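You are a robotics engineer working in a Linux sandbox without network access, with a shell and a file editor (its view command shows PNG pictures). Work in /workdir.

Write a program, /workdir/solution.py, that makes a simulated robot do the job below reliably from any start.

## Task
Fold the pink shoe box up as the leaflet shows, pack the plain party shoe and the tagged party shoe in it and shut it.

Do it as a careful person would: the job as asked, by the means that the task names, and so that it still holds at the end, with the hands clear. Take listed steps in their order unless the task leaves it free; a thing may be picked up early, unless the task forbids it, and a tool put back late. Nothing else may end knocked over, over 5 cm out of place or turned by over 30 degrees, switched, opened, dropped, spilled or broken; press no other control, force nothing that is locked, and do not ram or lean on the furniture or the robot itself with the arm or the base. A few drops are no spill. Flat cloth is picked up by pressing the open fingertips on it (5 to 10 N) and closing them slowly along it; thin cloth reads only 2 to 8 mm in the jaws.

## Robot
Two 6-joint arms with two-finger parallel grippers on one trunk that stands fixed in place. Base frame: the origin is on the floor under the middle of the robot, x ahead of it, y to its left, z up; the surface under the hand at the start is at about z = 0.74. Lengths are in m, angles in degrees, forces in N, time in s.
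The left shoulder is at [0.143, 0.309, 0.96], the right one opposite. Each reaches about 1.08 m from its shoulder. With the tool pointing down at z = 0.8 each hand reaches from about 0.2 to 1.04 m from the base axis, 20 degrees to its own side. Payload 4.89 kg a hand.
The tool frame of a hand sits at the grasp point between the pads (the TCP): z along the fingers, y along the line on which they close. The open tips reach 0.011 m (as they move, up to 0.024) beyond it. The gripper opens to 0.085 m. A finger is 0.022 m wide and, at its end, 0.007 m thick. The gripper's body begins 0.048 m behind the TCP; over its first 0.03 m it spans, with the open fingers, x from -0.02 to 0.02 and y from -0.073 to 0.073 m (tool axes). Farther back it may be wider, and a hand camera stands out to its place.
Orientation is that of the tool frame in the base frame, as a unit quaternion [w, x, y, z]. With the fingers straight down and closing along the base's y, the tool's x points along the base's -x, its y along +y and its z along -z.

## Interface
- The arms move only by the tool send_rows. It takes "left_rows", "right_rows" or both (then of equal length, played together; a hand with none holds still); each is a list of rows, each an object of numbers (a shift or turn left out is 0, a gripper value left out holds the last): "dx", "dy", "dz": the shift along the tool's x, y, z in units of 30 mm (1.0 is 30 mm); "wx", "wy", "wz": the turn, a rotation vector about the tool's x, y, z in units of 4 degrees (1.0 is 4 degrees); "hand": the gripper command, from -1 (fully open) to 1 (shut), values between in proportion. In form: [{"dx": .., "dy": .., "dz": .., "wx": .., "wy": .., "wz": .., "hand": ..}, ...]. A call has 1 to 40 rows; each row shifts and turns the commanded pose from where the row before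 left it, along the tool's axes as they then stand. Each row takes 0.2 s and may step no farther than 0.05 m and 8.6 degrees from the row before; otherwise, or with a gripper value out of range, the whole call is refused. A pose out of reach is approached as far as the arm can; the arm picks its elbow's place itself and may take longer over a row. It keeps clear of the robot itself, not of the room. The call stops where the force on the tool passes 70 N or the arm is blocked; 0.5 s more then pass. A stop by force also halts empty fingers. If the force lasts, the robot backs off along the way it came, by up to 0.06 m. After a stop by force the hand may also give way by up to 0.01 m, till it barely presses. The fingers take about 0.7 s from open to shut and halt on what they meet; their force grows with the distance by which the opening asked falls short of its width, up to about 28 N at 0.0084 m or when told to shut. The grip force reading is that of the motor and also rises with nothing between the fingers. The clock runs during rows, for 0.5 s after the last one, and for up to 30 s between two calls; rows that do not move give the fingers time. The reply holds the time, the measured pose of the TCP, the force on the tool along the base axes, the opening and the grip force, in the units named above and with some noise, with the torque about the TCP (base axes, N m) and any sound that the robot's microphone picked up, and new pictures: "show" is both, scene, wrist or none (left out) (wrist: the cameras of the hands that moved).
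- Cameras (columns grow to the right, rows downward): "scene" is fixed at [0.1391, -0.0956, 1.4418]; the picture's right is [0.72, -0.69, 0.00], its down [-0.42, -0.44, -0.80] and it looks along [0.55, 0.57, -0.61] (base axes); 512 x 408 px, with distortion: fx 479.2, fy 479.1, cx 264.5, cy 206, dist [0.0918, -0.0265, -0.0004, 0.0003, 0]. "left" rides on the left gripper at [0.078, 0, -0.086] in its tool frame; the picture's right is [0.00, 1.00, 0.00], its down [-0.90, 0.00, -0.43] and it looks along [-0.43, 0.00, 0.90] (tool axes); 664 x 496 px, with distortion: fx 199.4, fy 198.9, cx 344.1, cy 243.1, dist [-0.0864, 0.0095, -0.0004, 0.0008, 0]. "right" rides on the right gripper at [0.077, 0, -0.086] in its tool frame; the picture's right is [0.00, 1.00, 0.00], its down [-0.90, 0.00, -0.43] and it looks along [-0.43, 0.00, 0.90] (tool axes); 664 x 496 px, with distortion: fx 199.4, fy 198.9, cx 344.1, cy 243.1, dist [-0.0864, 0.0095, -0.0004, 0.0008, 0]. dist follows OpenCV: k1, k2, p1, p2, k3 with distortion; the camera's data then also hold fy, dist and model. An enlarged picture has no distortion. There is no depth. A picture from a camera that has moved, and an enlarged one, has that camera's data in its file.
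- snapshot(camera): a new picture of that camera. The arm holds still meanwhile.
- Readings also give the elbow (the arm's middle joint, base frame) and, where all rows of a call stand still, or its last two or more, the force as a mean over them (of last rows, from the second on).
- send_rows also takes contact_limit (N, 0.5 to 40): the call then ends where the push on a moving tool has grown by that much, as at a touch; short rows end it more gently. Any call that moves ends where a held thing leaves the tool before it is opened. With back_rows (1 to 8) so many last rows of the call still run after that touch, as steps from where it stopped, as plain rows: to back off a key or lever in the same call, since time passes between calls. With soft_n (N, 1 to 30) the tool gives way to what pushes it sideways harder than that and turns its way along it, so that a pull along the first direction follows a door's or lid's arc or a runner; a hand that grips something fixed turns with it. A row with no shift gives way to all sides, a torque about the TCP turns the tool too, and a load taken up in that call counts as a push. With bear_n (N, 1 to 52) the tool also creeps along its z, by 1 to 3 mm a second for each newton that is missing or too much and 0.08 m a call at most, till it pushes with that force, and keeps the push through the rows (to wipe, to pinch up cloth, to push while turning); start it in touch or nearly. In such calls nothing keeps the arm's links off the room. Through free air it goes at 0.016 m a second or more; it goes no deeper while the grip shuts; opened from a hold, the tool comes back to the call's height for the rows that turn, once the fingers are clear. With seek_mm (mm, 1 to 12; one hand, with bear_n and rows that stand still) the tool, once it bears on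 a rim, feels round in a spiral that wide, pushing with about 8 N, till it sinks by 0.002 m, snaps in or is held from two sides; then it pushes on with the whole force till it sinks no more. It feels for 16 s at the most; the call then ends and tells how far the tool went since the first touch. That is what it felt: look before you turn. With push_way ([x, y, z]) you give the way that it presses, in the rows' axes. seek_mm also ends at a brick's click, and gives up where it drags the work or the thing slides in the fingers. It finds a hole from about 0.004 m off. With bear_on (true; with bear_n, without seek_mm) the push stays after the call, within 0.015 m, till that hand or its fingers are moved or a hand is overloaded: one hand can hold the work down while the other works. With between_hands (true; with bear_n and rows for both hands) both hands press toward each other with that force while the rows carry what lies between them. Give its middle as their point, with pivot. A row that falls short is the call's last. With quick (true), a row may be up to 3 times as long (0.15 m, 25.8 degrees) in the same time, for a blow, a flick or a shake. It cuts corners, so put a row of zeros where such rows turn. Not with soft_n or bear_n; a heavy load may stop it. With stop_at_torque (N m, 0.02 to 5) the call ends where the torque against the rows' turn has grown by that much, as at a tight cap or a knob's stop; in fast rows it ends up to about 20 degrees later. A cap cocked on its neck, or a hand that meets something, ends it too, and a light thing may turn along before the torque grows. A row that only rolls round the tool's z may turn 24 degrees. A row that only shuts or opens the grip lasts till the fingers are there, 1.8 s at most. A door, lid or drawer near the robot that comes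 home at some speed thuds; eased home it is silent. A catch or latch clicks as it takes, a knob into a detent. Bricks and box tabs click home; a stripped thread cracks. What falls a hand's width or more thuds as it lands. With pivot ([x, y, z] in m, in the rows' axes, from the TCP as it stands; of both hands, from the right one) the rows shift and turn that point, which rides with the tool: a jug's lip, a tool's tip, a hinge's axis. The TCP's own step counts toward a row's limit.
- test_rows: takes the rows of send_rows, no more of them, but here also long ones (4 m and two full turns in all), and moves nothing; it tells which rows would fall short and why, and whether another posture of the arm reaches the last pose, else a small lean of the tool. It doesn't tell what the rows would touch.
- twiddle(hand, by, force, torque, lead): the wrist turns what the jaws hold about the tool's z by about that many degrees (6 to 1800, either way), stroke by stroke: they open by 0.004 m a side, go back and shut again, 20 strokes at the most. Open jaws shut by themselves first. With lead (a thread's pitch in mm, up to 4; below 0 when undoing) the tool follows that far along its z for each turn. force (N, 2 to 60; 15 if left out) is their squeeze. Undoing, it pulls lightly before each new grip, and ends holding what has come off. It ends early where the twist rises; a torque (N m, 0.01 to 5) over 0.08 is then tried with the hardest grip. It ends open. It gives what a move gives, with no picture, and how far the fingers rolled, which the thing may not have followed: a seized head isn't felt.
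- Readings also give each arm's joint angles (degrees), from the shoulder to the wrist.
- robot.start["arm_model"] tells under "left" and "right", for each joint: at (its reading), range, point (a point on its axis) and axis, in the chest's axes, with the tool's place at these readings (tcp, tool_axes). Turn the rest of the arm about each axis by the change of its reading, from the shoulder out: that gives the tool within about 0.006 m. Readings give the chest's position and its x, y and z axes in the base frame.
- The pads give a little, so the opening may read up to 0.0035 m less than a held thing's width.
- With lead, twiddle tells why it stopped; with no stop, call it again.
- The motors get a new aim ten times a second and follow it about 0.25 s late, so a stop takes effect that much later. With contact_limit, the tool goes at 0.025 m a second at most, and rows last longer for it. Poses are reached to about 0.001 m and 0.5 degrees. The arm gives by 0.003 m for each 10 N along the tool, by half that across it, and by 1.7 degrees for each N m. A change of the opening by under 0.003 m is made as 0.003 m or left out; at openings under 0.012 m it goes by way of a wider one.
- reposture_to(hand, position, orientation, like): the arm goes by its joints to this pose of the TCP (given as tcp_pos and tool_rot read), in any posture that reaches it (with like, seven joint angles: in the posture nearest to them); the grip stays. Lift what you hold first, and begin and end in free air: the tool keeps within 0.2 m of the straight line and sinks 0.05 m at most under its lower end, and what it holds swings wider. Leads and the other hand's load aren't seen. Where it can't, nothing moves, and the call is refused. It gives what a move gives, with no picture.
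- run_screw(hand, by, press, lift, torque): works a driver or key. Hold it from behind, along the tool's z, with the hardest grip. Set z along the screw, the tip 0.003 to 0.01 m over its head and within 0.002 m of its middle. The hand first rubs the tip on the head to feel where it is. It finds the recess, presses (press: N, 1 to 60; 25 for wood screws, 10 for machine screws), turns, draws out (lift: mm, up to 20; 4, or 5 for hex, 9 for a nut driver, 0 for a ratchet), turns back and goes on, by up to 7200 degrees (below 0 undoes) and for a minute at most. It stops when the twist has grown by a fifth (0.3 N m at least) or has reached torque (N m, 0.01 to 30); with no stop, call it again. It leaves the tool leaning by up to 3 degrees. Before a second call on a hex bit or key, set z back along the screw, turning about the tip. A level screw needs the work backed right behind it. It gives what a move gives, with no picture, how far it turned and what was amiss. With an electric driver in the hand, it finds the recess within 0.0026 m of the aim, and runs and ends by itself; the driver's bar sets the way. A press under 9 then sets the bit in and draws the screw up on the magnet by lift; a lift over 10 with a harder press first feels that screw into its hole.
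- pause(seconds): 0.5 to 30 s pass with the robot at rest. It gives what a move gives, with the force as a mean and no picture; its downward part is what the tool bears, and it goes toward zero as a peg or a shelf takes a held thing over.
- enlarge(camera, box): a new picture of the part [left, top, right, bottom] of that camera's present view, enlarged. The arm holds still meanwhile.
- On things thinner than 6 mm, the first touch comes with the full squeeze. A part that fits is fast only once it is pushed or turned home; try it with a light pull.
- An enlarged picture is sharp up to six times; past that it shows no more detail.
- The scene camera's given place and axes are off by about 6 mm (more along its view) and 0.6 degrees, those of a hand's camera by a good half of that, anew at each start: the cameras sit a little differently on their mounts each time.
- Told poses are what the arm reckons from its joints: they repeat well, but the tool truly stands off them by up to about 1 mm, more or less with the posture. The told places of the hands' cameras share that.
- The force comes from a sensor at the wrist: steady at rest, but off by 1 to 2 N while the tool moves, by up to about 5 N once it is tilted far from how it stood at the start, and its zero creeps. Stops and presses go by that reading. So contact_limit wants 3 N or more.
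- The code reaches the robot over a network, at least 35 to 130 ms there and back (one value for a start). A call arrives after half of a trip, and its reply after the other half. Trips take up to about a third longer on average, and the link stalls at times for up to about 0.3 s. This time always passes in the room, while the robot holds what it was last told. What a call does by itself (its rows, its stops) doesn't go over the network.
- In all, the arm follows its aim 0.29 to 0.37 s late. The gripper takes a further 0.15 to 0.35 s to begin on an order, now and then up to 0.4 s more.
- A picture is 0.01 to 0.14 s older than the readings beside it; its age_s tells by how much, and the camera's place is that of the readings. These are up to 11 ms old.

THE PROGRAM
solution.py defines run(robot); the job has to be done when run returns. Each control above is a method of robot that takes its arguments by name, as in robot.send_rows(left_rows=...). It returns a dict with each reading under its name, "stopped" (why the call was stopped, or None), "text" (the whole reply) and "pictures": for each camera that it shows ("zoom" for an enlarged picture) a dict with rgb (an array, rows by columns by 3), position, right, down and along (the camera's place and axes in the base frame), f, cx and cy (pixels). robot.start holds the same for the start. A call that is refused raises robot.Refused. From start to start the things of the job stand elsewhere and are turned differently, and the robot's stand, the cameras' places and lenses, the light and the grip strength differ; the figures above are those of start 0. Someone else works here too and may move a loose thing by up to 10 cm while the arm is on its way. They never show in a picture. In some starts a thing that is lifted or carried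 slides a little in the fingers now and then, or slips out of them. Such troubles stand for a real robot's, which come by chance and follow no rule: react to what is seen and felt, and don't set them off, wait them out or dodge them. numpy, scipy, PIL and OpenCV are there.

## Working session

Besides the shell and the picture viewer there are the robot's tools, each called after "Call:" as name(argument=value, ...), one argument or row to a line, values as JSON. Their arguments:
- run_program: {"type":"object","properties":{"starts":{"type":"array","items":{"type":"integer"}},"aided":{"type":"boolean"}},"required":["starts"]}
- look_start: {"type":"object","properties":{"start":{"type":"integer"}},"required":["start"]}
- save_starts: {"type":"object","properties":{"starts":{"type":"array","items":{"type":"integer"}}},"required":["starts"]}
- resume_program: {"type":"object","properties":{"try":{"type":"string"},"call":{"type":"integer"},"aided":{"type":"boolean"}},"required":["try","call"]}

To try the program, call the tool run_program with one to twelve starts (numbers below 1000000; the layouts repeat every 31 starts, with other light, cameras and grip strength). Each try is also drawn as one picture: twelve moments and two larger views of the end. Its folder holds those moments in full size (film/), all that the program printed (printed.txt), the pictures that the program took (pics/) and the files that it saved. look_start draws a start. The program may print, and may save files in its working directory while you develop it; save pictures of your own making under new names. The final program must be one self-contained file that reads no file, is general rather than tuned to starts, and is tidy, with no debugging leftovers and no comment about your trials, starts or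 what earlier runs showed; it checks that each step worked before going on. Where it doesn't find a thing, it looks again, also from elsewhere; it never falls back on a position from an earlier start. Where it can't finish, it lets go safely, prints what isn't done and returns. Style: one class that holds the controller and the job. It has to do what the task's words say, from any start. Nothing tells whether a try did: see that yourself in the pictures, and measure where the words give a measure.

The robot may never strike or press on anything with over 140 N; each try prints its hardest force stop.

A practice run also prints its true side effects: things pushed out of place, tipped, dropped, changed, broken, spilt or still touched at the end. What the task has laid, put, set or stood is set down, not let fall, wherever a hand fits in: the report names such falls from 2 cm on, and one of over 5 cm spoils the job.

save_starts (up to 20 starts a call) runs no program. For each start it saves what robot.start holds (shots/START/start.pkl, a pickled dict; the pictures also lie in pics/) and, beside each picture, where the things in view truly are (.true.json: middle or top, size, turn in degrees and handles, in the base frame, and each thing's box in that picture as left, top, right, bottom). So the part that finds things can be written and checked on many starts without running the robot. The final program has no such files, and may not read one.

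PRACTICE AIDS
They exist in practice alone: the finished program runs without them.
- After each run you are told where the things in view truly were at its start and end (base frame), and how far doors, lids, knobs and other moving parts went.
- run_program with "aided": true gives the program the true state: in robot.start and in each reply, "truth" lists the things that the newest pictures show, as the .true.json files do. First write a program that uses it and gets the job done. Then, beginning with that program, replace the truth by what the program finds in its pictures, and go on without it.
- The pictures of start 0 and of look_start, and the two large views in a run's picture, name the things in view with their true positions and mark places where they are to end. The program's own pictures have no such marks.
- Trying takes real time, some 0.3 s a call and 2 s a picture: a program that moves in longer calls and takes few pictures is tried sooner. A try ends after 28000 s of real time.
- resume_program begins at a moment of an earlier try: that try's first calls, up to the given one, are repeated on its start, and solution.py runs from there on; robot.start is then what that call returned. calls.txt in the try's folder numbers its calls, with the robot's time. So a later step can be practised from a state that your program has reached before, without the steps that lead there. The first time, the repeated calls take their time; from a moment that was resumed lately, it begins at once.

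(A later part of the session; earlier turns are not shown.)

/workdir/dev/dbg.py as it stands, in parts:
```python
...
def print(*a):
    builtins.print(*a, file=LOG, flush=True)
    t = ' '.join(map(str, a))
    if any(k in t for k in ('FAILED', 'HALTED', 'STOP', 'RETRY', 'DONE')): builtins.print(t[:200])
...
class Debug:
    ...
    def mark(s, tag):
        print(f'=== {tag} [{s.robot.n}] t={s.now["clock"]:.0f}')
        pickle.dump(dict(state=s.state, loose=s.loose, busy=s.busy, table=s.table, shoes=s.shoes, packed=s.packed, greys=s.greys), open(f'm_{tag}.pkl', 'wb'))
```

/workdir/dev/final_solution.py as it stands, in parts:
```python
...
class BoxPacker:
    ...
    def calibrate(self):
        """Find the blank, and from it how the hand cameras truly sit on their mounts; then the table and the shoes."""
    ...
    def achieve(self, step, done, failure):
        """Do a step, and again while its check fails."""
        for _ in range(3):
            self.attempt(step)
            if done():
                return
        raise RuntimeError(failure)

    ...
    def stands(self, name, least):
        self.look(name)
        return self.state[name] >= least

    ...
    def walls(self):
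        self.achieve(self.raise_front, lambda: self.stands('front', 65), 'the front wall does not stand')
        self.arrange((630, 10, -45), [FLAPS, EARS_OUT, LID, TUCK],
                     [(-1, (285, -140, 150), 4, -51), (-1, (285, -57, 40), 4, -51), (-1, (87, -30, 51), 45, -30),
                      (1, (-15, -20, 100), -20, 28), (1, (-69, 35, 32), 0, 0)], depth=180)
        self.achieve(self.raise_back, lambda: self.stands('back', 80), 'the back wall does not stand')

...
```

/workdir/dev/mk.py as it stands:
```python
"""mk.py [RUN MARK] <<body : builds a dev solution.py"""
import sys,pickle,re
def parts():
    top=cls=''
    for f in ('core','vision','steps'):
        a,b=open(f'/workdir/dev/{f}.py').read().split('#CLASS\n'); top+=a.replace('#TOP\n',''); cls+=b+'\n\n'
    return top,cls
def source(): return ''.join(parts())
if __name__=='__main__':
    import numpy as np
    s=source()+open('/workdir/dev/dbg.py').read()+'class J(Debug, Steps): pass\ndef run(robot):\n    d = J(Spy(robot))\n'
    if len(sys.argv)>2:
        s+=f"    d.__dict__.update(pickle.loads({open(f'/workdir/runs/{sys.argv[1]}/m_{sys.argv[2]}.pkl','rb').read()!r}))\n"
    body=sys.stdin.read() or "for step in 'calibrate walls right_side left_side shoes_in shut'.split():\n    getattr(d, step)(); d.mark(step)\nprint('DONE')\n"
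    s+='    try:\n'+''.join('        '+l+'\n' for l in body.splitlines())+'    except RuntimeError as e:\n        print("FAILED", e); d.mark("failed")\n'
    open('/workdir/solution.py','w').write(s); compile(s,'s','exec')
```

```bash
cd /workdir; sed -n 1,60p runs/115_start28/log.txt | cut -c1-250; cat dev/kin.py; cat dev/t31.py; cat dev/t18.py
```

```text
[17] look 2240/2293 min0.95 d[-0.6 -0.2] ERR[ 1.4 -0.1] -0.4
[17] shoe 1.73 [158.6 281.5 0. 0.2 0. ] ERRplain[2.5 1.4 0. ] -4 t0
[17] shoe 1.51 [ 207.1 -285.5 0. 17. 0. ] ERRtagge[-0.2 -2.4 0. ] 5 t0
=== calibrate [17] t=34
front 1 True
[24] look 459/497 min0.90 d[-0. 0.1] ERR[1.4 0.1] -0.4
[28] look 300/331 min0.90 d[-0.1 0.7] ERR[1.4 0.7] -0.4
lifted 17.2 [-15.6   2.9   9.9] centre -2.2 low 1.8
[43] front bent |l [-31 75 32] F[-17 0 18] w0.0 err[-6 -0 6] |r [55 21 3] F[ 4 -5 39] w0.0 err[4 1 0]
[48] look 667/778 min0.81 d[ 2.9 -0.9] ERR[ 1.3 -0.4] -0.2 F=87(88)
[50] look 675/779 min0.81 d[ 0.1 -0. ] ERR[ 1.4 -0.4] -0.2
[50] shoe 1.76 [151.7 283.7 0. 1.8 0. ] ERRplain[2.2 1.4 0. ] -3 t0
[50] shoe 1.50 [ 206.8 -280.7 0. 19.4 0. ] ERRtagge[-0.9 -0.3 0. ] 6 t0
arrange (630, 10, -45) [402.3 391.5  -4.2] -143.7 -> [408.3 364.5 -23.9] -71.9 [76.8 35.5] 0
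[53] look 468/547 min0.82 d[ 0.3 -0.3] ERR[ 1.7 -0.7] -0.1
[61] look 734/776 min0.92 d[0.6 1.3] ERR[1.5 0. ] 0.3
arrange (630, 10, -45) [409.4 365.4 -23.7] -72.3 -> [406.4 365.4 -24.5] -72.0 [76.5 34.1] 0
[64] look 637/692 min0.87 d[0.1 0.3] ERR[1.6 0.3] 0.3
[68] NEAR right 49 (128.0, -591.0, 182.0)
[88] back bent |l [-10 205 7] F[-2 -6 35] w0.0 |r [ 22 -29 24] F[ 3 -5 13] w0.0 err[3 1 7]
[93] look 720/776 min0.91 d[-4.9 5.1] ERR[0.8 0.4] -0.1 B=94
=== walls [93] t=212
[95] look 732/776 min0.92 d[0.1 0. ] ERR[0.9 0.4] -0.1
[95] shoe 1.78 [ 39.7 333.6 0. 19.9 0. ] ERRplain[2.2 1.4 0. ] -4 t0
[95] shoe 1.17 [-152.4 -142.6 0. 116.7 0. ]
arrange (640, 0, -46) [407.  372.  -23.1] -787.9 -> [548.  360.  -18.3] -62.8 [53.8 29.2] 0
[98] look 423/466 min0.88 d[-0. -0.5] ERR[ 0.9 -0.1] -0.0
[106] look 786/841 min0.92 d[1.6 0.7] ERR[ 1. -0.6] -0.2
arrange (640, 0, -46) [549.7 360.1 -18.2] -63.3 -> [546.7 360.1 -17.5] -62.8 [53.5 26.4] 0
[109] look 520/601 min0.76 d[0.2 0.8] ERR[1.2 0.3] -0.2
[113] look 336/375 min0.89 d[0.5 0. ] ERR[ 1.5 -0.6] -0.3
[116] ear |l [-4 41 5] F[-7 -4 40] w0.0 |r [ 41 -67 23] F[ 1 -1 -0] w0.0
[119] look 356/382 min0.93 d[0.4 0.2] ERR[ 0.9 -0.7] -0.3 RBE=96(92)
[122] ear |l [-4 41 5] F[-8 -4 40] w0.0 |r [-41 -65 24] F[ 1 -1 1] w0.0
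[125] look 297/330 min0.90 d[0.2 0. ] ERR[ 1.1 -0.7] -0.3 RFE=98(93)
lifted 14.6 [-0.1 -2.   0.5] centre -0.2 low -0.3
[144] pressed 0 |r [ 37 -105 15] F[ 3 -9 39] w9.5
[145] CLICK |r [ 37 -105 15] F[ 2 -9 40] w9.5 ## heard: click, click
[146] pressed 2 |r [ 37 -104 14] F[ 1 -12 51] w9.5
[151] look 773/826 min0.92 d[-10.6 -0.7] ERR[ 0.6 -0.1] 0.3 RO=90(90) RT=83(92)
=== right_side [151] t=366
[153] look 740/818 min0.87 d[0.3 0.1] ERR[0.8 0. ] 0.2
[153] shoe 1.87 [-63.8 294.9 0. 16.4 0. ] ERRplain[3.2 0.4 0. ] -3 t0
[153] shoe 0.88 [ 91.2 -284.2 0. 80.4 0. ]
arrange (590, -20, -22) [540.8 362.7 -18.8] -162.1 -> [546.8 251.7  -2.3] -32.9 [81.5 35.4] 0
[156] look 532/678 min0.70 d[-0.3 -0.4] ERR[ 0.6 -0.4] 0.2
[164] look 663/744 min0.88 d[ 0. -0.3] ERR[ 0.8 -0.6] -0.4
arrange (590, -20, -22) [546.8 251.4  -2.4] -32.9 -> [546.8 251.4  -2.2] -32.9 [81.7 35.2] 0
[167] look 435/509 min0.77 d[-0.6 0.6] ERR[0.3 0. ] -0.5
[171] look 303/331 min0.91 d[-0.1 0.8] ERR[0.7 0.2] -0.5
[174] ear |l [42 68 24] F[-2 1 0] w0.0 |r [ -3 -40 5] F[-7 -6 38] w0.0
[177] look 318/351 min0.90 d[0.6 0.8] ERR[1.4 1. ] -0.3 LBE=98(95)
[180] ear |l [-40 66 24] F[-0 1 0] w0.0 |r [ -3 -40 5] F[-4 -5 38] w0.0
[183] look 307/330 min0.93 d[0.1 0.5] ERR[0.5 0.4] -0.3 LFE=100(94)
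lifted 14.9 [0.2 2.  0.6] centre 0.0 low -0.4
[203] pressed 2 |l [ 37 105 15] F[-2 -0 38] w9.5 ## heard: click, click
[208] look 580/717 min0.74 d[-2.1 1.1] ERR[ 1.5 -0.4] -0.5 LBE=102(90) LO=89(90)
=== left_side [208] t=514
[210] look 542/711 min0.71 d[0.3 0.2] ERR[ 1.8 -0.2] -0.6
[210] shoe 1.78 [ 10.2 408.6 0. -0.6 0. ] ERRplain[2.2 0.4 0. ] -4 t0
"vectorised reach model and recorded pose sequences per stage (box frame)"
from data import *
ST=start(10)
class Rec:
    class Refused(Exception): pass
    def __init__(s): s.start=ST; s.rows=[]; s.tag=''; s.stop=None
    def place(s,d):
        s.p={};s.R={};s.g={}
        for side,h in HAND.items(): s.p[h],s.R[h],s.g[h]=d.lookout(side); d.aim[h]=s.p[h],s.R[h]; d.gap[h]=0
        d.now=s.reply()
    def reply(s,stopped=None,text=''):
        r={'stopped':stopped,'text':text,'clock':0}
        for h in HANDS:
            x,y,z,w=Rotation.from_matrix(s.R[h]).as_quat(); r.update({h+'_tcp_pos':s.p[h]/1000,h+'_tool_rot':[w,x,y,z],h+'_gripper_width':s.g[h]/1000,h+'_force':[0,0,0]})
        return r
    def pause(s,seconds): return s.reply()
    def send_rows(s,left_rows=None,right_rows=None,**o):
        rows={h:r for h,r in (('left',left_rows),('right',right_rows)) if r}
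        for i in range(len(next(iter(rows.values())))):
            for h,r in rows.items():
                g=lambda *k:vec(*[r[i].get(x,0) for x in k])
                s.p[h]=s.p[h]+s.R[h]@g('dx','dy','dz')*30; s.R[h]=s.R[h]@Rotation.from_rotvec(g('wx','wy','wz')*4,degrees=True).as_matrix()
                if 'hand' in r[i]: s.g[h]=(1-r[i]['hand'])*42.5
            s.rows.append([(s.p[h].copy(),s.R[h].copy(),s.g[h]) for h in HANDS])
        return s.reply(text='click' if 'bear_n' in o else '')
class Dry(Steps):
    def say(s,*a,**k): pass
    ang=heights=shoe_truth=say
    def snap(s,h): return None
    def falls_short(s,paths): return False
    def locate(s,*a,**k): return s.state
    def find_shoe(s,views,places,*a,**k): return None
    def excess(s,*a): return 0
    def slip(s,*a): return 0
    def look(s,*a): return []
    def hover_over(s,side,place): return place,s.lean,0
    def width(s,h):
        w=super().width(h); return w or s.thick
NS['print']=lambda *a,**k:None
def record(f,**state):
    r=Rec(); d=Dry.__new__(Dry); d.thick=3; d.lean=0; Steps.__init__(d,r); d.state.update(x=600,y=0,angle=-30,**state); r.place(d); f(d)
    P=np.array([[(h[0]-d.origin)@d.axes for h in row] for row in r.rows]); R=np.array([[d.axes.T@h[1] for h in row] for row in r.rows])
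    keep=[0]
    for i in range(1,len(P)):
        if np.abs(P[i]-P[keep[-1]]).max()>15 or np.abs(R[i]-R[keep[-1]]).max()>.07: keep.append(i)
    return P[keep],R[keep]
def un(v): return v/np.linalg.norm(v,axis=-1,keepdims=True)
def arm(side,p,R):
    b=vec(60,420*side,960); z=R[:,:,2]; x=R[:,:,0]; y=R[:,:,1]; W=p-242*z; d=W-b; r=np.hypot(d[:,0],d[:,1])
    phi=np.arctan2(d[:,1],d[:,0])+side*np.arcsin(np.minimum(134/r,1)); f=np.stack([np.cos(phi),np.sin(phi),0*phi],1); o=np.cross(Z,f)
    a5=-un(np.cross(o,z)); w2=W-100*a5; w1=w2+127*side*o
    rho=((w2-b)*f).sum(1); hh=w2[:,2]-960; L=np.hypot(rho,hh); Lc=np.clip(L,40,816.9)
    al=np.arctan2(hh,rho)+np.arccos(np.clip((425**2+Lc**2-392**2)/(2*425*Lc),-1,1))
    e=b+425*(np.cos(al)[:,None]*f+np.sin(al)[:,None]*Z); sh=b-138*side*o; e0=e-138*side*o; el=e-7*side*o
    caps=[(sh,e0,58),(e0,el,62),(el,w1,45),(w1+40*side*o,w2,48),(w2,W,45),(W-40*z,W+160*z,45),(p-70*z-45*y,p-70*z+45*y,22),(p-100*z,p-100*z+85*x,22),(p-50*z,p+15*z,14)]
    t=np.linspace(0,1,5)[:,None,None]
    pts=np.concatenate([a+t*(c-a) for a,c,_ in caps]).transpose(1,0,2); rad=np.repeat([c[2] for c in caps],5)
    j6=np.degrees(np.arctan2((x*np.cross(z,-a5)).sum(1),(x*-a5).sum(1))); j6=np.degrees(np.unwrap(np.radians(j6)))
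    return pts,rad,dict(far=(817-L).min(),near=(r-280).min(),j6=175-np.abs(j6).max())
def margins(seq,x,y,a,table=None,arms=True):
    P,R=seq; B=turn(Z,a); P=P@B.T+vec(x,y,740); R=B@R; out={}; C=[]
    for i,(side,h) in enumerate(HAND.items()):
        pts,rad,m=arm(side,P[:,i],R[:,i]); C.append(pts); out.update({k+h[0].upper():v for k,v in m.items()})
        if table:
            q=(pts-table['origin'])@table['axes']
            if side>0: out['wall']=(table['left']-q[...,1]-rad).min()
            else:
                bey=table['right']-q[...,1]; fr=table['front']+270-q[...,0]
                out['bench']=(np.minimum(np.maximum(np.maximum(60-bey,q[...,2]-64),fr),np.maximum(np.maximum(240-bey,q[...,2]-156),fr))-rad).min()
    if arms:
        D=np.linalg.norm(C[0][:,:,None]-C[1][:,None],axis=-1)-rad[:,None]-rad; out['arms']=D.min(); out['links']=min(D[:,:15].min(),D[:,:,:15].min())-45
    return out
def shoe_stage(side,u,hgt,lean):
    def f(d):
        d.thick=42; d.lean=lean; d.move({HAND[side]:d.holding((40,side*255,12,0,0),tool(-lean))}); d.robot.rows.clear(); d.stow(side,vec(40,side*255,0,0,0),u,hgt); d.park(side)
    return f
def side_stage(side):
    def f(d):
        d.face=lambda side:None
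        for end in (1,-1): d.fold_ear(side,end,'lid')
        d.fold_side(side)
    return f
def pinch(d): d.let_go(*d.pinch_front()); d.park(1)
def shut(d): d.fold_tuck(); d.close_lid(); d.is_shut.__func__; 
def stages():
    S=dict(front=record(lambda d:d.raise_front()),pinch=record(pinch,front=88),back=record(lambda d:d.raise_back(),front=88),
      right=record(side_stage(-1)),left=record(side_stage(1)),spread=record(lambda d:d.push_back()),shut=record(shut))
    for lean in (0,30): S[f'plain{lean}']=record(shoe_stage(1,-5,0,lean)); S[f'tag{lean}']=record(shoe_stage(-1,-29,8,lean))
    return S
def fmt(m): return ' '.join(f'{k}={v:.0f}' for k,v in m.items() if v<(25 if k[:2]=='j6' else 50))
def table_of(run): return pickle.load(open(f'/workdir/runs/{run}/m_calibrate.pkl','rb'))
if __name__=='__main__':
    S=stages(); T=table_of('065_start15')['table']
    for k,g in dict(front=(630,35,-30),pinch=(630,35,-30),back=(630,10,-45),right=(640,0,-46),left=(590,-20,-22),plain0=(620,0,-42),plain30=(620,0,-42),spread=(620,0,-42),tag0=(620,0,-42),shut=(575,-10,-22)).items():
        print(k,len(S[k][0]),fmt(margins(S[k],*g,T)))
    T=table_of('068_start0')['table']
    for k in S: print('0',k,fmt(margins(S[k],549,478,2,T)))
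"dry plan with the planner's scores"
from t18 import *
import builtins
A=[]
NS['print']=lambda *a,**k: LOG.append(a) if a[0]=='front' else A.append(a) if a[0]=='arrange' else builtins.print(*a) if a[0]=='aside' else None
def aside(s,side,zones,way):
    s.robot.place(s); s.robot.rows.clear(); s.thick=42; s.hover_over=lambda side,place:(place,*s.stance(side,place))
    s.put_down=lambda h,way,hand: (s.shoes.__setitem__(side,s.in_base([way[-1]-(0,0,12,0,0)])[0]),Steps.put_down(s,h,way,hand))
    Steps.set_aside(s,side,zones,way); s.thick=3; r=s.robot.rows; del s.put_down
    seq=np.array([[(h[0]-s.origin)@s.axes for h in row] for row in r])[::2],np.array([[s.axes.T@h[1] for h in row] for row in r])[::2]
    s.out.append(f'ASIDE{side} '+fmt(margins(seq,*place_of(s.state),s.table)))
Plan.set_aside=aside; place_of=NS['place_of']
for n,M in marks().items():
    if len(sys.argv)>1 and str(n) not in sys.argv: continue
    A.clear(); p=plan(M['state'],M['table'],M['shoes'])
    first={}
    for a in A: first.setdefault(a[1],a)
    builtins.print(n,' '.join(f"{a[6]:.0f}({a[8]:.0f})/{min(a[7],default=0):.0f}" for a in list(first.values())[:4]), p if 'ASIDE' in p or len(sys.argv)>1 else '')
"dry run of the whole job on the surveyed layouts: placements and margins"
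from kin import *
S=stages(); place_of=NS['place_of']
LOG=[]
NS['print']=lambda *a,**k: LOG.append(a) if a[0]=='front' else None
class Plan(Dry):
    log=LOG
    def slide(s,goal,depth=0): s.state.update(zip(PLACE,goal))
    drag=slide
    def hold(s,h,spot,axes,above): s.move({h:s.pose(spot+above,axes)}); s.press(h,spot,axes,40)
    def look(s,*a): return []
    def spot_shoe(s,*a): pass
    def achieve(s,step,*a):
        n=step.__name__
        if n=='raise_front':
            s.robot.place(s); s.robot.rows.clear(); step(); r=s.robot.rows
            S['front']=np.array([[(h[0]-s.origin)@s.axes for h in row] for row in r])[::2],np.array([[s.axes.T@h[1] for h in row] for row in r])[::2]
        if n=='raise_back':
            s.robot.place(s); s.robot.rows.clear(); step(); r=s.robot.rows
            S['back']=np.array([[(h[0]-s.origin)@s.axes for h in row] for row in r])[::2],np.array([[s.axes.T@h[1] for h in row] for row in r])[::2]
        k={'raise_front':'front','raise_back':'back','close_lid':'shut'}.get(n)
        if k: s.rep(k)
    def rep(s,k,extra=''):
        g=[s.state[j] for j in PLACE]; m=margins(S[k],*g,s.table); extra+='R'*(k=='front' and s.log[-1][1]<0) if k=='front' else ''; m.pop('arms') if m['arms']>25 else 0
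        dep=((s.origin-s.table['origin'])@s.table['axes'])[0]-s.table['front']
        s.out.append(f"{k[:2]}({g[0]:.0f},{g[1]:.0f},{g[2]:.0f};{dep:.0f}){extra} "+' '.join(f'{k}={v:.0f}' for k,v in m.items() if v<(10 if k[:2] in('j6','be','wa') else 20)))
    def build_side(s,side): s.face(side); s.rep(HAND[side])
    def pack(s,side,u,h):
        a=place_of(s.state); s.make_room(side); b=place_of(s.state); rm=s.room(b,[NS['TRAY']],[s.shoes[side],NS['behind_heel'](s.shoes[side])]).min()
        place=s.in_box(s.shoes.pop(side)); lean,cant=s.stance(side,place)
        s.out.append(f'{HAND[side][0]}shoe{lean}/{cant} rm{rm:.0f} mv{np.hypot(*(b-a)[:2]):.0f}/{b[2]-a[2]:.0f}')
        s.robot.place(s); s.robot.rows.clear(); s.thick=42; s.hover_over=lambda side,place:(s.move({HAND[side]:[s.viewpoint(side,(130,side*270,275),tool(-25))]+[s.holding(place+(0,0,50,0,0),tool(-lean,-cant),80,b) for b in (130,60)]}),(place,lean,cant))[1]
        s.stow(side,place,u,h); s.thick=3; r=s.robot.rows
        seq=np.array([[(h[0]-s.origin)@s.axes for h in row] for row in r])[::2],np.array([[s.axes.T@h[1] for h in row] for row in r])[::2]
        m=margins(seq,*[s.state[j] for j in PLACE],s.table); s.out[-1]+=' '+' '.join(f'{k}={v:.0f}' for k,v in m.items() if v<(10 if k[:2] in('j6','be','wa') else 20))
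def plan(state,table,shoes):
    r=Rec(); d=Plan.__new__(Plan); d.thick=3; Steps.__init__(d,r); d.state.update(state); d.table=table; d.shoes=dict(shoes); d.out=[]; r.place(d)
    for st in (d.walls,d.right_side,d.left_side,d.shoes_in,d.shut): st()
    return '| '.join(d.out)
def marks():
    seen={}
    for f in sorted(glob.glob('/workdir/runs/0[5-9]*/m_calibrate.pkl')+glob.glob('/workdir/runs/1*/m_calibrate.pkl')):
        M=pickle.load(open(f,'rb')); n=int(f.split('start')[1].split('/')[0])%31
        if M['shoes'] and all(p is not None for p in M['shoes'].values()):
            M['shoes']={k:(p if len(p)==5 else vec(p[0],p[1],740,p[-1],0)) for k,p in M['shoes'].items()}; seen[n]=M if 'votes' in M['table'] or 'votes' not in seen.get(n,M)['table'] else seen[n]
    return dict(sorted(seen.items()))
if __name__=='__main__':
    for n,M in marks().items(): print(n,plan(M['state'],M['table'],M['shoes']))
```

```bash
cd /workdir; python3 dev/mk.py <<'EOF'
d.calibrate(); d.mark('calibrate')
d.achieve(d.raise_front, lambda: d.stands('front', 65), 'the front wall does not stand'); d.mark('front')
d.raise_front = lambda: None
d.verbose = True
d.walls(); d.mark('walls')
print('DONE')
EOF
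```

```text
(no output)
```

Call:
run_program(
  starts=[431,59,90,121,86,51],
  aided=true,
)

```text
start 431: the program ran to its end; ended at 208 s after 94 calls; force stops 0; side effects: none; picture: runs/123_start431/film.png
truly, at the start (base frame, m): pink shoe box middle [0.398, 0.392, 0.741], turned -93.0 degrees; plain party shoe middle [0.572, 0.662, 0.76], turned 1.0 degrees; pink shoe box inside top [0.402, 0.392, 0.743], turned -93.0 degrees; tagged party shoe middle [0.589, 0.097, 0.76], turned 9.0 degrees; pink shoe box left outer wall middle [0.406, 0.532, 0.741], turned to 0.0 degrees (shut 90.0, open 0.0); pink shoe box left wall top middle [0.408, 0.567, 0.741], turned to 0.0 degrees (shut 90.0, open 0.0); pink shoe box left back ear middle [0.505, 0.522, 0.741], turned to 0.0 degrees (shut 90.0, open 0.0); pink shoe box back wall middle [0.499, 0.386, 0.741], turned to -0.0 degrees (shut 90.0, open 0.0); pink shoe box left front ear middle [0.307, 0.534, 0.741], turned to -0.0 degrees (shut 90.0, open 0.0); pink shoe box front wall middle [0.298, 0.398, 0.741], turned to 0.0 degrees (shut 90.0, open 0.0); pink shoe box left inner wall middle [0.41, 0.601, 0.741], turned to 0.0 degrees (shut 90.0, open 0.0); pink shoe box right inner wall middle [0.386, 0.183, 0.741], turned to 0.0 degrees (shut 90.0, open 0.0); pink shoe box right wall top middle [0.388, 0.217, 0.741], turned to 0.0 degrees (shut 90.0, open 0.0); pink shoe box right back ear middle [0.489, 0.25, 0.741], turned to 0.0 degrees (shut 90.0, open 0.0); pink shoe box left lid wing middle [0.606, 0.501, 0.741], turned to 0.0 degrees (shut 90.0, open 0.0); pink shoe box lid middle [0.597, 0.38, 0.741], turned to -0.0 degrees (shut 90.0, open 0.0)
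truly, at the end (base frame, m): pink shoe box middle [0.405, 0.371, 0.741], turned -112.0 degrees; plain party shoe middle [0.572, 0.662, 0.76], turned 1.0 degrees; pink shoe box inside top [0.409, 0.369, 0.743], turned -112.0 degrees; tagged party shoe middle [0.589, 0.097, 0.76], turned 9.0 degrees; pink shoe box right lid wing middle [0.413, 0.237, 0.873], turned to 0.8 degrees (shut 90.0, open 0.0); pink shoe box left lid wing middle [0.505, 0.46, 0.873], turned to 0.8 degrees (shut 90.0, open 0.0); pink shoe box tuck flap middle [0.452, 0.352, 0.967], turned to 1.2 degrees (shut 90.0, open 0.0); pink shoe box lid middle [0.459, 0.348, 0.872], turned to 0.1 degrees (shut 90.0, open 0.0); pink shoe box left front ear middle [0.387, 0.525, 0.771], turned to -7.6 degrees (shut 90.0, open 0.0); pink shoe box right back ear middle [0.431, 0.218, 0.773], turned to -31.3 degrees (shut 90.0, open 0.0); pink shoe box left back ear middle [0.531, 0.461, 0.773], turned to -31.3 degrees (shut 90.0, open 0.0); pink shoe box right front ear middle [0.281, 0.275, 0.771], turned to -12.4 degrees (shut 90.0, open 0.0); pink shoe box left wall top middle [0.471, 0.532, 0.742], turned to -0.7 degrees (shut 90.0, open 0.0); pink shoe box left outer wall middle [0.458, 0.5, 0.742], turned to 0.1 degrees (shut 90.0, open 0.0); pink shoe box right wall top middle [0.338, 0.209, 0.742], turned to 0.0 degrees (shut 90.0, open 0.0); pink shoe box left inner wall middle [0.484, 0.564, 0.741], turned to 0.6 degrees (shut 90.0, open 0.0)
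truly, parts that move: pink shoe box left outer wall turns from 90 (shut) to 0 (open) degrees: 0 at the start, 0 to 5.2 on the way, 0.1 at the end; pink shoe box left wall top turns from 90 (shut) to 0 (open) degrees: 0 at the start, -0.7 to 2.4 on the way, -0.7 at the end; pink shoe box left back ear turns from 90 (shut) to 0 (open) degrees: 0 at the start, -60.3 to 0.2 on the way, -31.3 at the end; pink shoe box back wall turns from 90 (shut) to 0 (open) degrees: -0 at the start, -0.1 to 156.6 on the way, 94.5 at the end; pink shoe box left front ear turns from 90 (shut) to 0 (open) degrees: -0 at the start, -19 to -0 on the way, -7.6 at the end; pink shoe box front wall turns from 90 (shut) to 0 (open) degrees: 0 at the start, 0 to 146 on the way, 86 at the end; pink shoe box left inner wall turns from 90 (shut) to 0 (open) degrees: 0 at the start, 0 to 2 on the way, 0.6 at the end; pink shoe box right inner wall turns from 90 (shut) to 0 (open) degrees: 0 at the start, 0 to 0 on the way, 0 at the end
DONE

start 59: the program ran to its end; ended at 219 s after 95 calls; force stops 0; side effects: none; picture: runs/123_start59/film.png
truly, at the start (base frame, m): pink shoe box middle [0.398, 0.392, 0.741], turned -93.0 degrees; plain party shoe middle [0.572, 0.662, 0.76], turned 1.0 degrees; pink shoe box inside top [0.402, 0.392, 0.743], turned -93.0 degrees; tagged party shoe middle [0.589, 0.097, 0.76], turned 9.0 degrees; pink shoe box left back ear middle [0.505, 0.522, 0.741], turned to 0.0 degrees (shut 90.0, open 0.0); pink shoe box left lid wing middle [0.606, 0.501, 0.741], turned to 0.0 degrees (shut 90.0, open 0.0); steel shank middle [0.665, -0.077, 0.779], turned 180.0 degrees; pink shoe box left inner wall middle [0.41, 0.601, 0.741],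 turned to 0.0 degrees (shut 90.0, open 0.0); pink shoe box left wall top middle [0.408, 0.567, 0.741], turned to 0.0 degrees (shut 90.0, open 0.0); leather sole middle [0.625, -0.155, 0.782], turned 180.0 degrees; pink shoe box left outer wall middle [0.406, 0.532, 0.741], turned to 0.0 degrees (shut 90.0, open 0.0); sole rest middle [0.625, -0.13, 0.77], turned -180.0 degrees; pink shoe box back wall middle [0.499, 0.386, 0.741], turned to -0.0 degrees (shut 90.0, open 0.0); pink shoe box lid middle [0.597, 0.38, 0.741], turned to -0.0 degrees (shut 90.0, open 0.0); unsoled court shoe middle [0.625, -0.279, 0.83], turned -180.0 degrees; pink shoe box tuck flap middle [0.692, 0.375, 0.741], turned to -0.0 degrees (shut 90.0, open 0.0)
truly, at the end (base frame, m): pink shoe box middle [0.4, 0.377, 0.741], turned -113.0 degrees; plain party shoe middle [0.572, 0.662, 0.76], turned 1.0 degrees; pink shoe box inside top [0.404, 0.376, 0.743], turned -113.0 degrees; tagged party shoe middle [0.589, 0.097, 0.76], turned 9.0 degrees; pink shoe box right lid wing middle [0.406, 0.243, 0.873], turned to 1.0 degrees (shut 90.0, open 0.0); pink shoe box left lid wing middle [0.501, 0.465, 0.873], turned to 0.9 degrees (shut 90.0, open 0.0); pink shoe box tuck flap middle [0.447, 0.357, 0.967], turned to 1.2 degrees (shut 90.0, open 0.0); pink shoe box lid middle [0.454, 0.354, 0.872], turned to 0.1 degrees (shut 90.0, open 0.0); pink shoe box left front ear middle [0.385, 0.532, 0.771], turned to -7.3 degrees (shut 90.0, open 0.0); pink shoe box right back ear middle [0.423, 0.224, 0.773], turned to -30.5 degrees (shut 90.0, open 0.0); pink shoe box left back ear middle [0.528, 0.465, 0.773], turned to -30.5 degrees (shut 90.0, open 0.0); pink shoe box left wall top middle [0.469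, 0.538, 0.742], turned to -0.7 degrees (shut 90.0, open 0.0); pink shoe box left outer wall middle [0.455, 0.506, 0.742], turned to 0.1 degrees (shut 90.0, open 0.0); pink shoe box left inner wall middle [0.483, 0.569, 0.741], turned to 0.7 degrees (shut 90.0, open 0.0); pink shoe box right front ear middle [0.275, 0.284, 0.771], turned to -11.9 degrees (shut 90.0, open 0.0); pink shoe box right wall top middle [0.33, 0.217, 0.742], turned to -0.0 degrees (shut 90.0, open 0.0)
truly, parts that move: pink shoe box left back ear turns from 90 (shut) to 0 (open) degrees: 0 at the start, -59.9 to 0.3 on the way, -30.5 at the end; pink shoe box left lid wing turns from 90 (shut) to 0 (open) degrees: 0 at the start, 0 to 1 on the way, 0.9 at the end; pink shoe box left inner wall turns from 90 (shut) to 0 (open) degrees: 0 at the start, 0 to 2 on the way, 0.7 at the end; pink shoe box left wall top turns from 90 (shut) to 0 (open) degrees: 0 at the start, -0.8 to 2.4 on the way, -0.7 at the end; pink shoe box left outer wall turns from 90 (shut) to 0 (open) degrees: 0 at the start, 0 to 5.2 on the way, 0.1 at the end; pink shoe box back wall turns from 90 (shut) to 0 (open) degrees: -0 at the start, -0.1 to 156.5 on the way, 94.3 at the end; pink shoe box lid turns from 90 (shut) to 0 (open) degrees: -0 at the start, -2 to 9.6 on the way, 0.1 at the end; pink shoe box tuck flap turns from 90 (shut) to 0 (open) degrees: -0 at the start, -1 to 2.2 on the way, 1.2 at the end
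DONE

start 90: the program ran to its end; ended at 211 s after 95 calls; force stops 0; side effects: none; picture: runs/123_start90/film.png
truly, at the start (base frame, m): pink shoe box middle [0.398, 0.392, 0.741], turned -93.0 degrees; plain party shoe middle [0.572, 0.662, 0.76], turned 1.0 degrees; pink shoe box inside top [0.402, 0.392, 0.743], turned -93.0 degrees; tagged party shoe middle [0.589, 0.097, 0.76], turned 9.0 degrees; pink shoe box left wall top middle [0.408, 0.567, 0.741], turned to 0.0 degrees (shut 90.0, open 0.0); pink shoe box left inner wall middle [0.41, 0.601, 0.741], turned to 0.0 degrees (shut 90.0, open 0.0); pink shoe box left outer wall middle [0.406, 0.532, 0.741], turned to 0.0 degrees (shut 90.0, open 0.0); pink shoe box left back ear middle [0.505, 0.522, 0.741], turned to 0.0 degrees (shut 90.0, open 0.0); steel shank middle [0.665, -0.077, 0.779], turned 180.0 degrees; pink shoe box left front ear middle [0.307, 0.534, 0.741], turned to -0.0 degrees (shut 90.0, open 0.0); pink shoe box left lid wing middle [0.606, 0.501, 0.741], turned to 0.0 degrees (shut 90.0, open 0.0); leather sole middle [0.625, -0.155, 0.782], turned 180.0 degrees; pink shoe box back wall middle [0.499, 0.386, 0.741], turned to -0.0 degrees (shut 90.0, open 0.0); sole rest middle [0.625, -0.13, 0.77], turned -180.0 degrees; pink shoe box right back ear middle [0.489, 0.25, 0.741], turned to 0.0 degrees (shut 90.0, open 0.0); pink shoe box right lid wing middle [0.592, 0.26, 0.741], turned to 0.0 degrees (shut 90.0, open 0.0)
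truly, at the end (base frame, m): pink shoe box middle [0.402, 0.386, 0.741], turned -111.0 degrees; plain party shoe middle [0.572, 0.662, 0.76], turned 1.0 degrees; pink shoe box inside top [0.406, 0.384, 0.743], turned -111.0 degrees; tagged party shoe middle [0.589, 0.097, 0.76], turned 9.0 degrees; pink shoe box right lid wing middle [0.415, 0.251, 0.874], turned to 1.1 degrees (shut 90.0, open 0.0); pink shoe box left lid wing middle [0.503, 0.476, 0.874], turned to 1.1 degrees (shut 90.0, open 0.0); pink shoe box tuck flap middle [0.454, 0.366, 0.967], turned to 1.2 degrees (shut 90.0, open 0.0); pink shoe box lid middle [0.46, 0.364, 0.872], turned to 0.1 degrees (shut 90.0, open 0.0); pink shoe box left front ear middle [0.382, 0.54, 0.771], turned to -8.0 degrees (shut 90.0, open 0.0); pink shoe box right back ear middle [0.431, 0.233, 0.773], turned to -28.1 degrees (shut 90.0, open 0.0); pink shoe box left back ear middle [0.527, 0.479, 0.773], turned to -28.1 degrees (shut 90.0, open 0.0); pink shoe box left wall top middle [0.466, 0.549, 0.742], turned to -0.8 degrees (shut 90.0, open 0.0); pink shoe box left outer wall middle [0.453, 0.516, 0.742], turned to 0.1 degrees (shut 90.0, open 0.0); pink shoe box right front ear middle [0.281, 0.288, 0.771], turned to -12.4 degrees (shut 90.0, open 0.0); pink shoe box right inner wall middle [0.326, 0.191, 0.742], turned to -0.0 degrees (shut 90.0, open 0.0); pink shoe box right wall top middle [0.339, 0.223, 0.742], turned to 0.0 degrees (shut 90.0, open 0.0)
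truly, parts that move: pink shoe box left wall top turns from 90 (shut) to 0 (open) degrees: 0 at the start, -0.8 to 2.4 on the way, -0.8 at the end; pink shoe box left inner wall turns from 90 (shut) to 0 (open) degrees: 0 at the start, 0 to 2.1 on the way, 0.7 at the end; pink shoe box left outer wall turns from 90 (shut) to 0 (open) degrees: 0 at the start, 0 to 5.3 on the way, 0.1 at the end; pink shoe box left back ear turns from 90 (shut) to 0 (open) degrees: 0 at the start, -57.3 to 0.4 on the way, -28.1 at the end; pink shoe box left front ear turns from 90 (shut) to 0 (open) degrees: -0 at the start, -19.6 to -0 on the way, -8 at the end; pink shoe box left lid wing turns from 90 (shut) to 0 (open) degrees: 0 at the start, 0 to 1.2 on the way, 1.1 at the end; pink shoe box back wall turns from 90 (shut) to 0 (open) degrees: -0 at the start, -0.3 to 155.8 on the way, 93.3 at the end; pink shoe box right back ear turns from 90 (shut) to 0 (open) degrees: 0 at the start, -57.3 to 0.1 on the way, -28.1 at the end
DONE

start 121: the program ran to its end; ended at 212 s after 94 calls; force stops 0; side effects: none; picture: runs/123_start121/film.png
truly, at the start (base frame, m): pink shoe box middle [0.398, 0.392, 0.741], turned -93.0 degrees; plain party shoe middle [0.572, 0.662, 0.76], turned 1.0 degrees; pink shoe box inside top [0.402, 0.392, 0.743], turned -93.0 degrees; tagged party shoe middle [0.589, 0.097, 0.76], turned 9.0 degrees; pink shoe box left outer wall middle [0.406, 0.532, 0.741], turned to 0.0 degrees (shut 90.0, open 0.0); pink shoe box left wall top middle [0.408, 0.567, 0.741], turned to 0.0 degrees (shut 90.0, open 0.0); pink shoe box left back ear middle [0.505, 0.522, 0.741], turned to 0.0 degrees (shut 90.0, open 0.0); pink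 shoe box left inner wall middle [0.41, 0.601, 0.741], turned to 0.0 degrees (shut 90.0, open 0.0); pink shoe box left front ear middle [0.307, 0.534, 0.741], turned to -0.0 degrees (shut 90.0, open 0.0); pink shoe box back wall middle [0.499, 0.386, 0.741], turned to -0.0 degrees (shut 90.0, open 0.0); pink shoe box right inner wall middle [0.386, 0.183, 0.741], turned to 0.0 degrees (shut 90.0, open 0.0); pink shoe box front wall middle [0.298, 0.398, 0.741], turned to 0.0 degrees (shut 90.0, open 0.0); pink shoe box left lid wing middle [0.606, 0.501, 0.741], turned to 0.0 degrees (shut 90.0, open 0.0); pink shoe box right wall top middle [0.388, 0.217, 0.741], turned to 0.0 degrees (shut 90.0, open 0.0); pink shoe box right back ear middle [0.489, 0.25, 0.741], turned to 0.0 degrees (shut 90.0, open 0.0); pink shoe box right outer wall middle [0.39, 0.252, 0.741], turned to 0.0 degrees (shut 90.0, open 0.0)
truly, at the end (base frame, m): pink shoe box middle [0.405, 0.371, 0.742], turned -112.0 degrees; plain party shoe middle [0.572, 0.662, 0.76], turned 1.0 degrees; pink shoe box inside top [0.408, 0.37, 0.743], turned -112.0 degrees; tagged party shoe middle [0.589, 0.097, 0.76], turned 9.0 degrees; pink shoe box right lid wing middle [0.417, 0.236, 0.874], turned to 1.1 degrees (shut 90.0, open 0.0); pink shoe box left lid wing middle [0.507, 0.461, 0.874], turned to 1.1 degrees (shut 90.0, open 0.0); pink shoe box tuck flap middle [0.457, 0.35, 0.967], turned to 1.2 degrees (shut 90.0, open 0.0); pink shoe box lid middle [0.462, 0.348, 0.872], turned to 0.0 degrees (shut 90.0, open 0.0); pink shoe box left front ear middle [0.386, 0.525, 0.771], turned to -7.5 degrees (shut 90.0, open 0.0); pink shoe box right back ear middle [0.432, 0.218, 0.772], turned to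 -27.7 degrees (shut 90.0, open 0.0); pink shoe box left back ear middle [0.53, 0.464, 0.772], turned to -27.7 degrees (shut 90.0, open 0.0); pink shoe box right front ear middle [0.282, 0.274, 0.771], turned to -12.4 degrees (shut 90.0, open 0.0); pink shoe box left wall top middle [0.47, 0.534, 0.742], turned to -0.8 degrees (shut 90.0, open 0.0); pink shoe box left outer wall middle [0.457, 0.501, 0.742], turned to 0.1 degrees (shut 90.0, open 0.0); pink shoe box right wall top middle [0.34, 0.209, 0.742], turned to -0.0 degrees (shut 90.0, open 0.0); pink shoe box right inner wall middle [0.327, 0.177, 0.742], turned to -0.0 degrees (shut 90.0, open 0.0)
truly, parts that move: pink shoe box left outer wall turns from 90 (shut) to 0 (open) degrees: 0 at the start, 0 to 5.2 on the way, 0.1 at the end; pink shoe box left wall top turns from 90 (shut) to 0 (open) degrees: 0 at the start, -0.8 to 2.4 on the way, -0.8 at the end; pink shoe box left back ear turns from 90 (shut) to 0 (open) degrees: 0 at the start, -56.3 to 0.2 on the way, -27.7 at the end; pink shoe box left inner wall turns from 90 (shut) to 0 (open) degrees: 0 at the start, 0 to 2 on the way, 0.7 at the end; pink shoe box left front ear turns from 90 (shut) to 0 (open) degrees: -0 at the start, -18.8 to -0 on the way, -7.5 at the end; pink shoe box back wall turns from 90 (shut) to 0 (open) degrees: -0 at the start, -0.2 to 155.4 on the way, 93 at the end; pink shoe box right inner wall turns from 90 (shut) to 0 (open) degrees: 0 at the start, 0 to 0 on the way, -0 at the end; pink shoe box front wall turns from 90 (shut) to 0 (open) degrees: 0 at the start, 0 to 146 on the way, 86.3 at the end
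DONE

start 86: the program ran to its end; ended at 221 s after 95 calls; force stops 0; side effects: none; picture: runs/123_start86/film.png
truly, at the start (base frame, m): pink shoe box middle [0.374, 0.472, 0.741], turned -79.0 degrees; plain party shoe middle [0.635, 0.69, 0.76], turned -22.0 degrees; pink shoe box inside top [0.378, 0.473, 0.743], turned -79.0 degrees; tagged party shoe middle [0.616, 0.164, 0.76], turned -41.0 degrees; pink shoe box left back ear middle [0.445, 0.625, 0.741], turned to 0.0 degrees (shut 90.0, open 0.0); pink shoe box left outer wall middle [0.346, 0.61, 0.741], turned to 0.0 degrees (shut 90.0, open 0.0); pink shoe box left wall top middle [0.34, 0.644, 0.741], turned to 0.0 degrees (shut 90.0, open 0.0); pink shoe box left inner wall middle [0.333, 0.677, 0.741], turned to 0.0 degrees (shut 90.0, open 0.0); pink shoe box left lid wing middle [0.548, 0.63, 0.741], turned to 0.0 degrees (shut 90.0, open 0.0); pink shoe box back wall middle [0.473, 0.492, 0.741], turned to -0.0 degrees (shut 90.0, open 0.0); pink shoe box left front ear middle [0.25, 0.586, 0.741], turned to -0.0 degrees (shut 90.0, open 0.0); pink shoe box lid middle [0.57, 0.512, 0.741], turned to -0.0 degrees (shut 90.0, open 0.0); leather sole middle [0.625, -0.105, 0.782], turned 180.0 degrees; pink shoe box front wall middle [0.276, 0.453, 0.741], turned to 0.0 degrees (shut 90.0, open 0.0); steel shank middle [0.665, -0.027, 0.779], turned 180.0 degrees; sole rest middle [0.625, -0.08, 0.77], turned -180.0 degrees
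truly, at the end (base frame, m): pink shoe box middle [0.403, 0.446, 0.741], turned -104.0 degrees; plain party shoe middle [0.635, 0.69, 0.76], turned -22.0 degrees; pink shoe box inside top [0.407, 0.445, 0.743], turned -104.0 degrees; tagged party shoe middle [0.616, 0.164, 0.76], turned -41.0 degrees; pink shoe box right lid wing middle [0.432, 0.314, 0.874], turned to 1.1 degrees (shut 90.0, open 0.0); pink shoe box left lid wing middle [0.493, 0.548, 0.874], turned to 1.1 degrees (shut 90.0, open 0.0); pink shoe box tuck flap middle [0.457, 0.432, 0.967], turned to 1.2 degrees (shut 90.0, open 0.0); pink shoe box lid middle [0.463, 0.431, 0.872], turned to 0.0 degrees (shut 90.0, open 0.0); pink shoe box left front ear middle [0.364, 0.596, 0.771], turned to -7.5 degrees (shut 90.0, open 0.0); pink shoe box right back ear middle [0.449, 0.297, 0.773], turned to -27.8 degrees (shut 90.0, open 0.0); pink shoe box left back ear middle [0.515, 0.554, 0.773], turned to -27.8 degrees (shut 90.0, open 0.0); pink shoe box left wall top middle [0.447, 0.615, 0.742], turned to -0.8 degrees (shut 90.0, open 0.0); pink shoe box left outer wall middle [0.438, 0.582, 0.742], turned to 0.1 degrees (shut 90.0, open 0.0); pink shoe box left inner wall middle [0.455, 0.649, 0.742], turned to 0.7 degrees (shut 90.0, open 0.0); pink shoe box right wall top middle [0.36, 0.277, 0.742], turned to -0.0 degrees (shut 90.0, open 0.0); pink shoe box right inner wall middle [0.351, 0.244, 0.742], turned to -0.0 degrees (shut 90.0, open 0.0)
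truly, parts that move: pink shoe box left back ear turns from 90 (shut) to 0 (open) degrees: 0 at the start, -56.6 to 0.2 on the way, -27.8 at the end; pink shoe box left outer wall turns from 90 (shut) to 0 (open) degrees: 0 at the start, 0 to 5.3 on the way, 0.1 at the end; pink shoe box left wall top turns from 90 (shut) to 0 (open) degrees: 0 at the start, -0.8 to 2.4 on the way, -0.8 at the end; pink shoe box left inner wall turns from 90 (shut) to 0 (open) degrees: 0 at the start, 0 to 2 on the way, 0.7 at the end; pink shoe box left lid wing turns from 90 (shut) to 0 (open) degrees: 0 at the start, 0 to 1.2 on the way, 1.1 at the end; pink shoe box back wall turns from 90 (shut) to 0 (open) degrees: -0 at the start, -0.2 to 155.6 on the way, 93.1 at the end; pink shoe box left front ear turns from 90 (shut) to 0 (open) degrees: -0 at the start, -19 to -0 on the way, -7.5 at the end; pink shoe box lid turns from 90 (shut) to 0 (open) degrees: -0 at the start, -0.5 to 9.6 on the way, 0 at the end
DONE

start 51: the program ran to its end; ended at 214 s after 98 calls; force stops 0; side effects: none; picture: runs/123_start51/film.png
truly, at the start (base frame, m): pink shoe box middle [0.372, 0.426, 0.741], turned -67.0 degrees; plain party shoe middle [0.618, 0.698, 0.76], turned 2.0 degrees; pink shoe box inside top [0.375, 0.428, 0.743], turned -67.0 degrees; tagged party shoe middle [0.578, 0.189, 0.76], turned 2.0 degrees; pink shoe box left lid wing middle [0.509, 0.616, 0.741], turned to 0.0 degrees (shut 90.0, open 0.0); pink shoe box lid middle [0.555, 0.504, 0.741], turned to -0.0 degrees (shut 90.0, open 0.0); pink shoe box left back ear middle [0.409, 0.59, 0.741], turned to 0.0 degrees (shut 90.0, open 0.0); pink shoe box tuck flap middle [0.643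, 0.542, 0.741], turned to -0.0 degrees (shut 90.0, open 0.0); pink shoe box back wall middle [0.464, 0.465, 0.741], turned to -0.0 degrees (shut 90.0, open 0.0); pink shoe box right lid wing middle [0.604, 0.394, 0.741], turned to 0.0 degrees (shut 90.0, open 0.0); pink shoe box left outer wall middle [0.317, 0.555, 0.741], turned to 0.0 degrees (shut 90.0, open 0.0); pink shoe box left wall top middle [0.303, 0.587, 0.741], turned to 0.0 degrees (shut 90.0, open 0.0); pink shoe box left inner wall middle [0.289, 0.618, 0.741], turned to 0.0 degrees (shut 90.0, open 0.0); pink shoe box right back ear middle [0.516, 0.34, 0.741], turned to 0.0 degrees (shut 90.0, open 0.0); pink shoe box right inner wall middle [0.454, 0.234, 0.741], turned to 0.0 degrees (shut 90.0, open 0.0); leaflet middle [0.838, 0.486, 0.873], turned -92.0 degrees
truly, at the end (base frame, m): pink shoe box middle [0.401, 0.443, 0.742], turned -104.0 degrees; plain party shoe middle [0.618, 0.698, 0.76], turned 2.0 degrees; pink shoe box inside top [0.405, 0.442, 0.743], turned -104.0 degrees; tagged party shoe middle [0.578, 0.189, 0.76], turned 2.0 degrees; pink shoe box right lid wing middle [0.432, 0.311, 0.874], turned to 1.0 degrees (shut 90.0, open 0.0); pink shoe box left lid wing middle [0.489, 0.545, 0.874], turned to 1.0 degrees (shut 90.0, open 0.0); pink shoe box tuck flap middle [0.456, 0.429, 0.967], turned to 1.2 degrees (shut 90.0, open 0.0); pink shoe box lid middle [0.461, 0.428, 0.872], turned to 0.0 degrees (shut 90.0, open 0.0); pink shoe box left front ear middle [0.353, 0.591, 0.772], turned to -25.2 degrees (shut 90.0, open 0.0); pink shoe box right back ear middle [0.449, 0.295, 0.772], turned to -27.6 degrees (shut 90.0, open 0.0); pink shoe box left back ear middle [0.512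, 0.552, 0.772], turned to -27.6 degrees (shut 90.0, open 0.0); pink shoe box left wall top middle [0.442, 0.613, 0.742], turned to -0.7 degrees (shut 90.0, open 0.0); pink shoe box left outer wall middle [0.434, 0.579, 0.742], turned to 0.1 degrees (shut 90.0, open 0.0); pink shoe box left inner wall middle [0.451, 0.646, 0.741], turned to 0.7 degrees (shut 90.0, open 0.0); pink shoe box right wall top middle [0.36, 0.273, 0.742], turned to 0.0 degrees (shut 90.0, open 0.0); pink shoe box right inner wall middle [0.352, 0.239, 0.742], turned to -0.0 degrees (shut 90.0, open 0.0)
truly, parts that move: pink shoe box left lid wing turns from 90 (shut) to 0 (open) degrees: 0 at the start, 0 to 1.1 on the way, 1 at the end; pink shoe box lid turns from 90 (shut) to 0 (open) degrees: -0 at the start, -1.4 to 9.6 on the way, 0 at the end; pink shoe box left back ear turns from 90 (shut) to 0 (open) degrees: 0 at the start, -56.2 to 0.2 on the way, -27.6 at the end; pink shoe box tuck flap turns from 90 (shut) to 0 (open) degrees: -0 at the start, -0.9 to 2.3 on the way, 1.2 at the end; pink shoe box back wall turns from 90 (shut) to 0 (open) degrees: -0 at the start, -0.1 to 155.4 on the way, 93.1 at the end; pink shoe box right lid wing turns from 90 (shut) to 0 (open) degrees: 0 at the start, 0 to 2.2 on the way, 1 at the end; pink shoe box left outer wall turns from 90 (shut) to 0 (open) degrees: 0 at the start, 0 to 5.3 on the way, 0.1 at the end; pink shoe box left wall top turns from 90 (shut) to 0 (open) degrees: 0 at the start, -0.8 to 2.4 on the way, -0.7 at the end
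[42] HALTED |l [ 53 -19 3] F[ 5 -1 41] w0.0 err[3 1 0] |r [-102 -85 69] F[ 1 0 -1] w0.0 ## right hand out of reach, approached as far as the arm can: row 12 (row 12: the arm would meet the other arm; 
DONE
```

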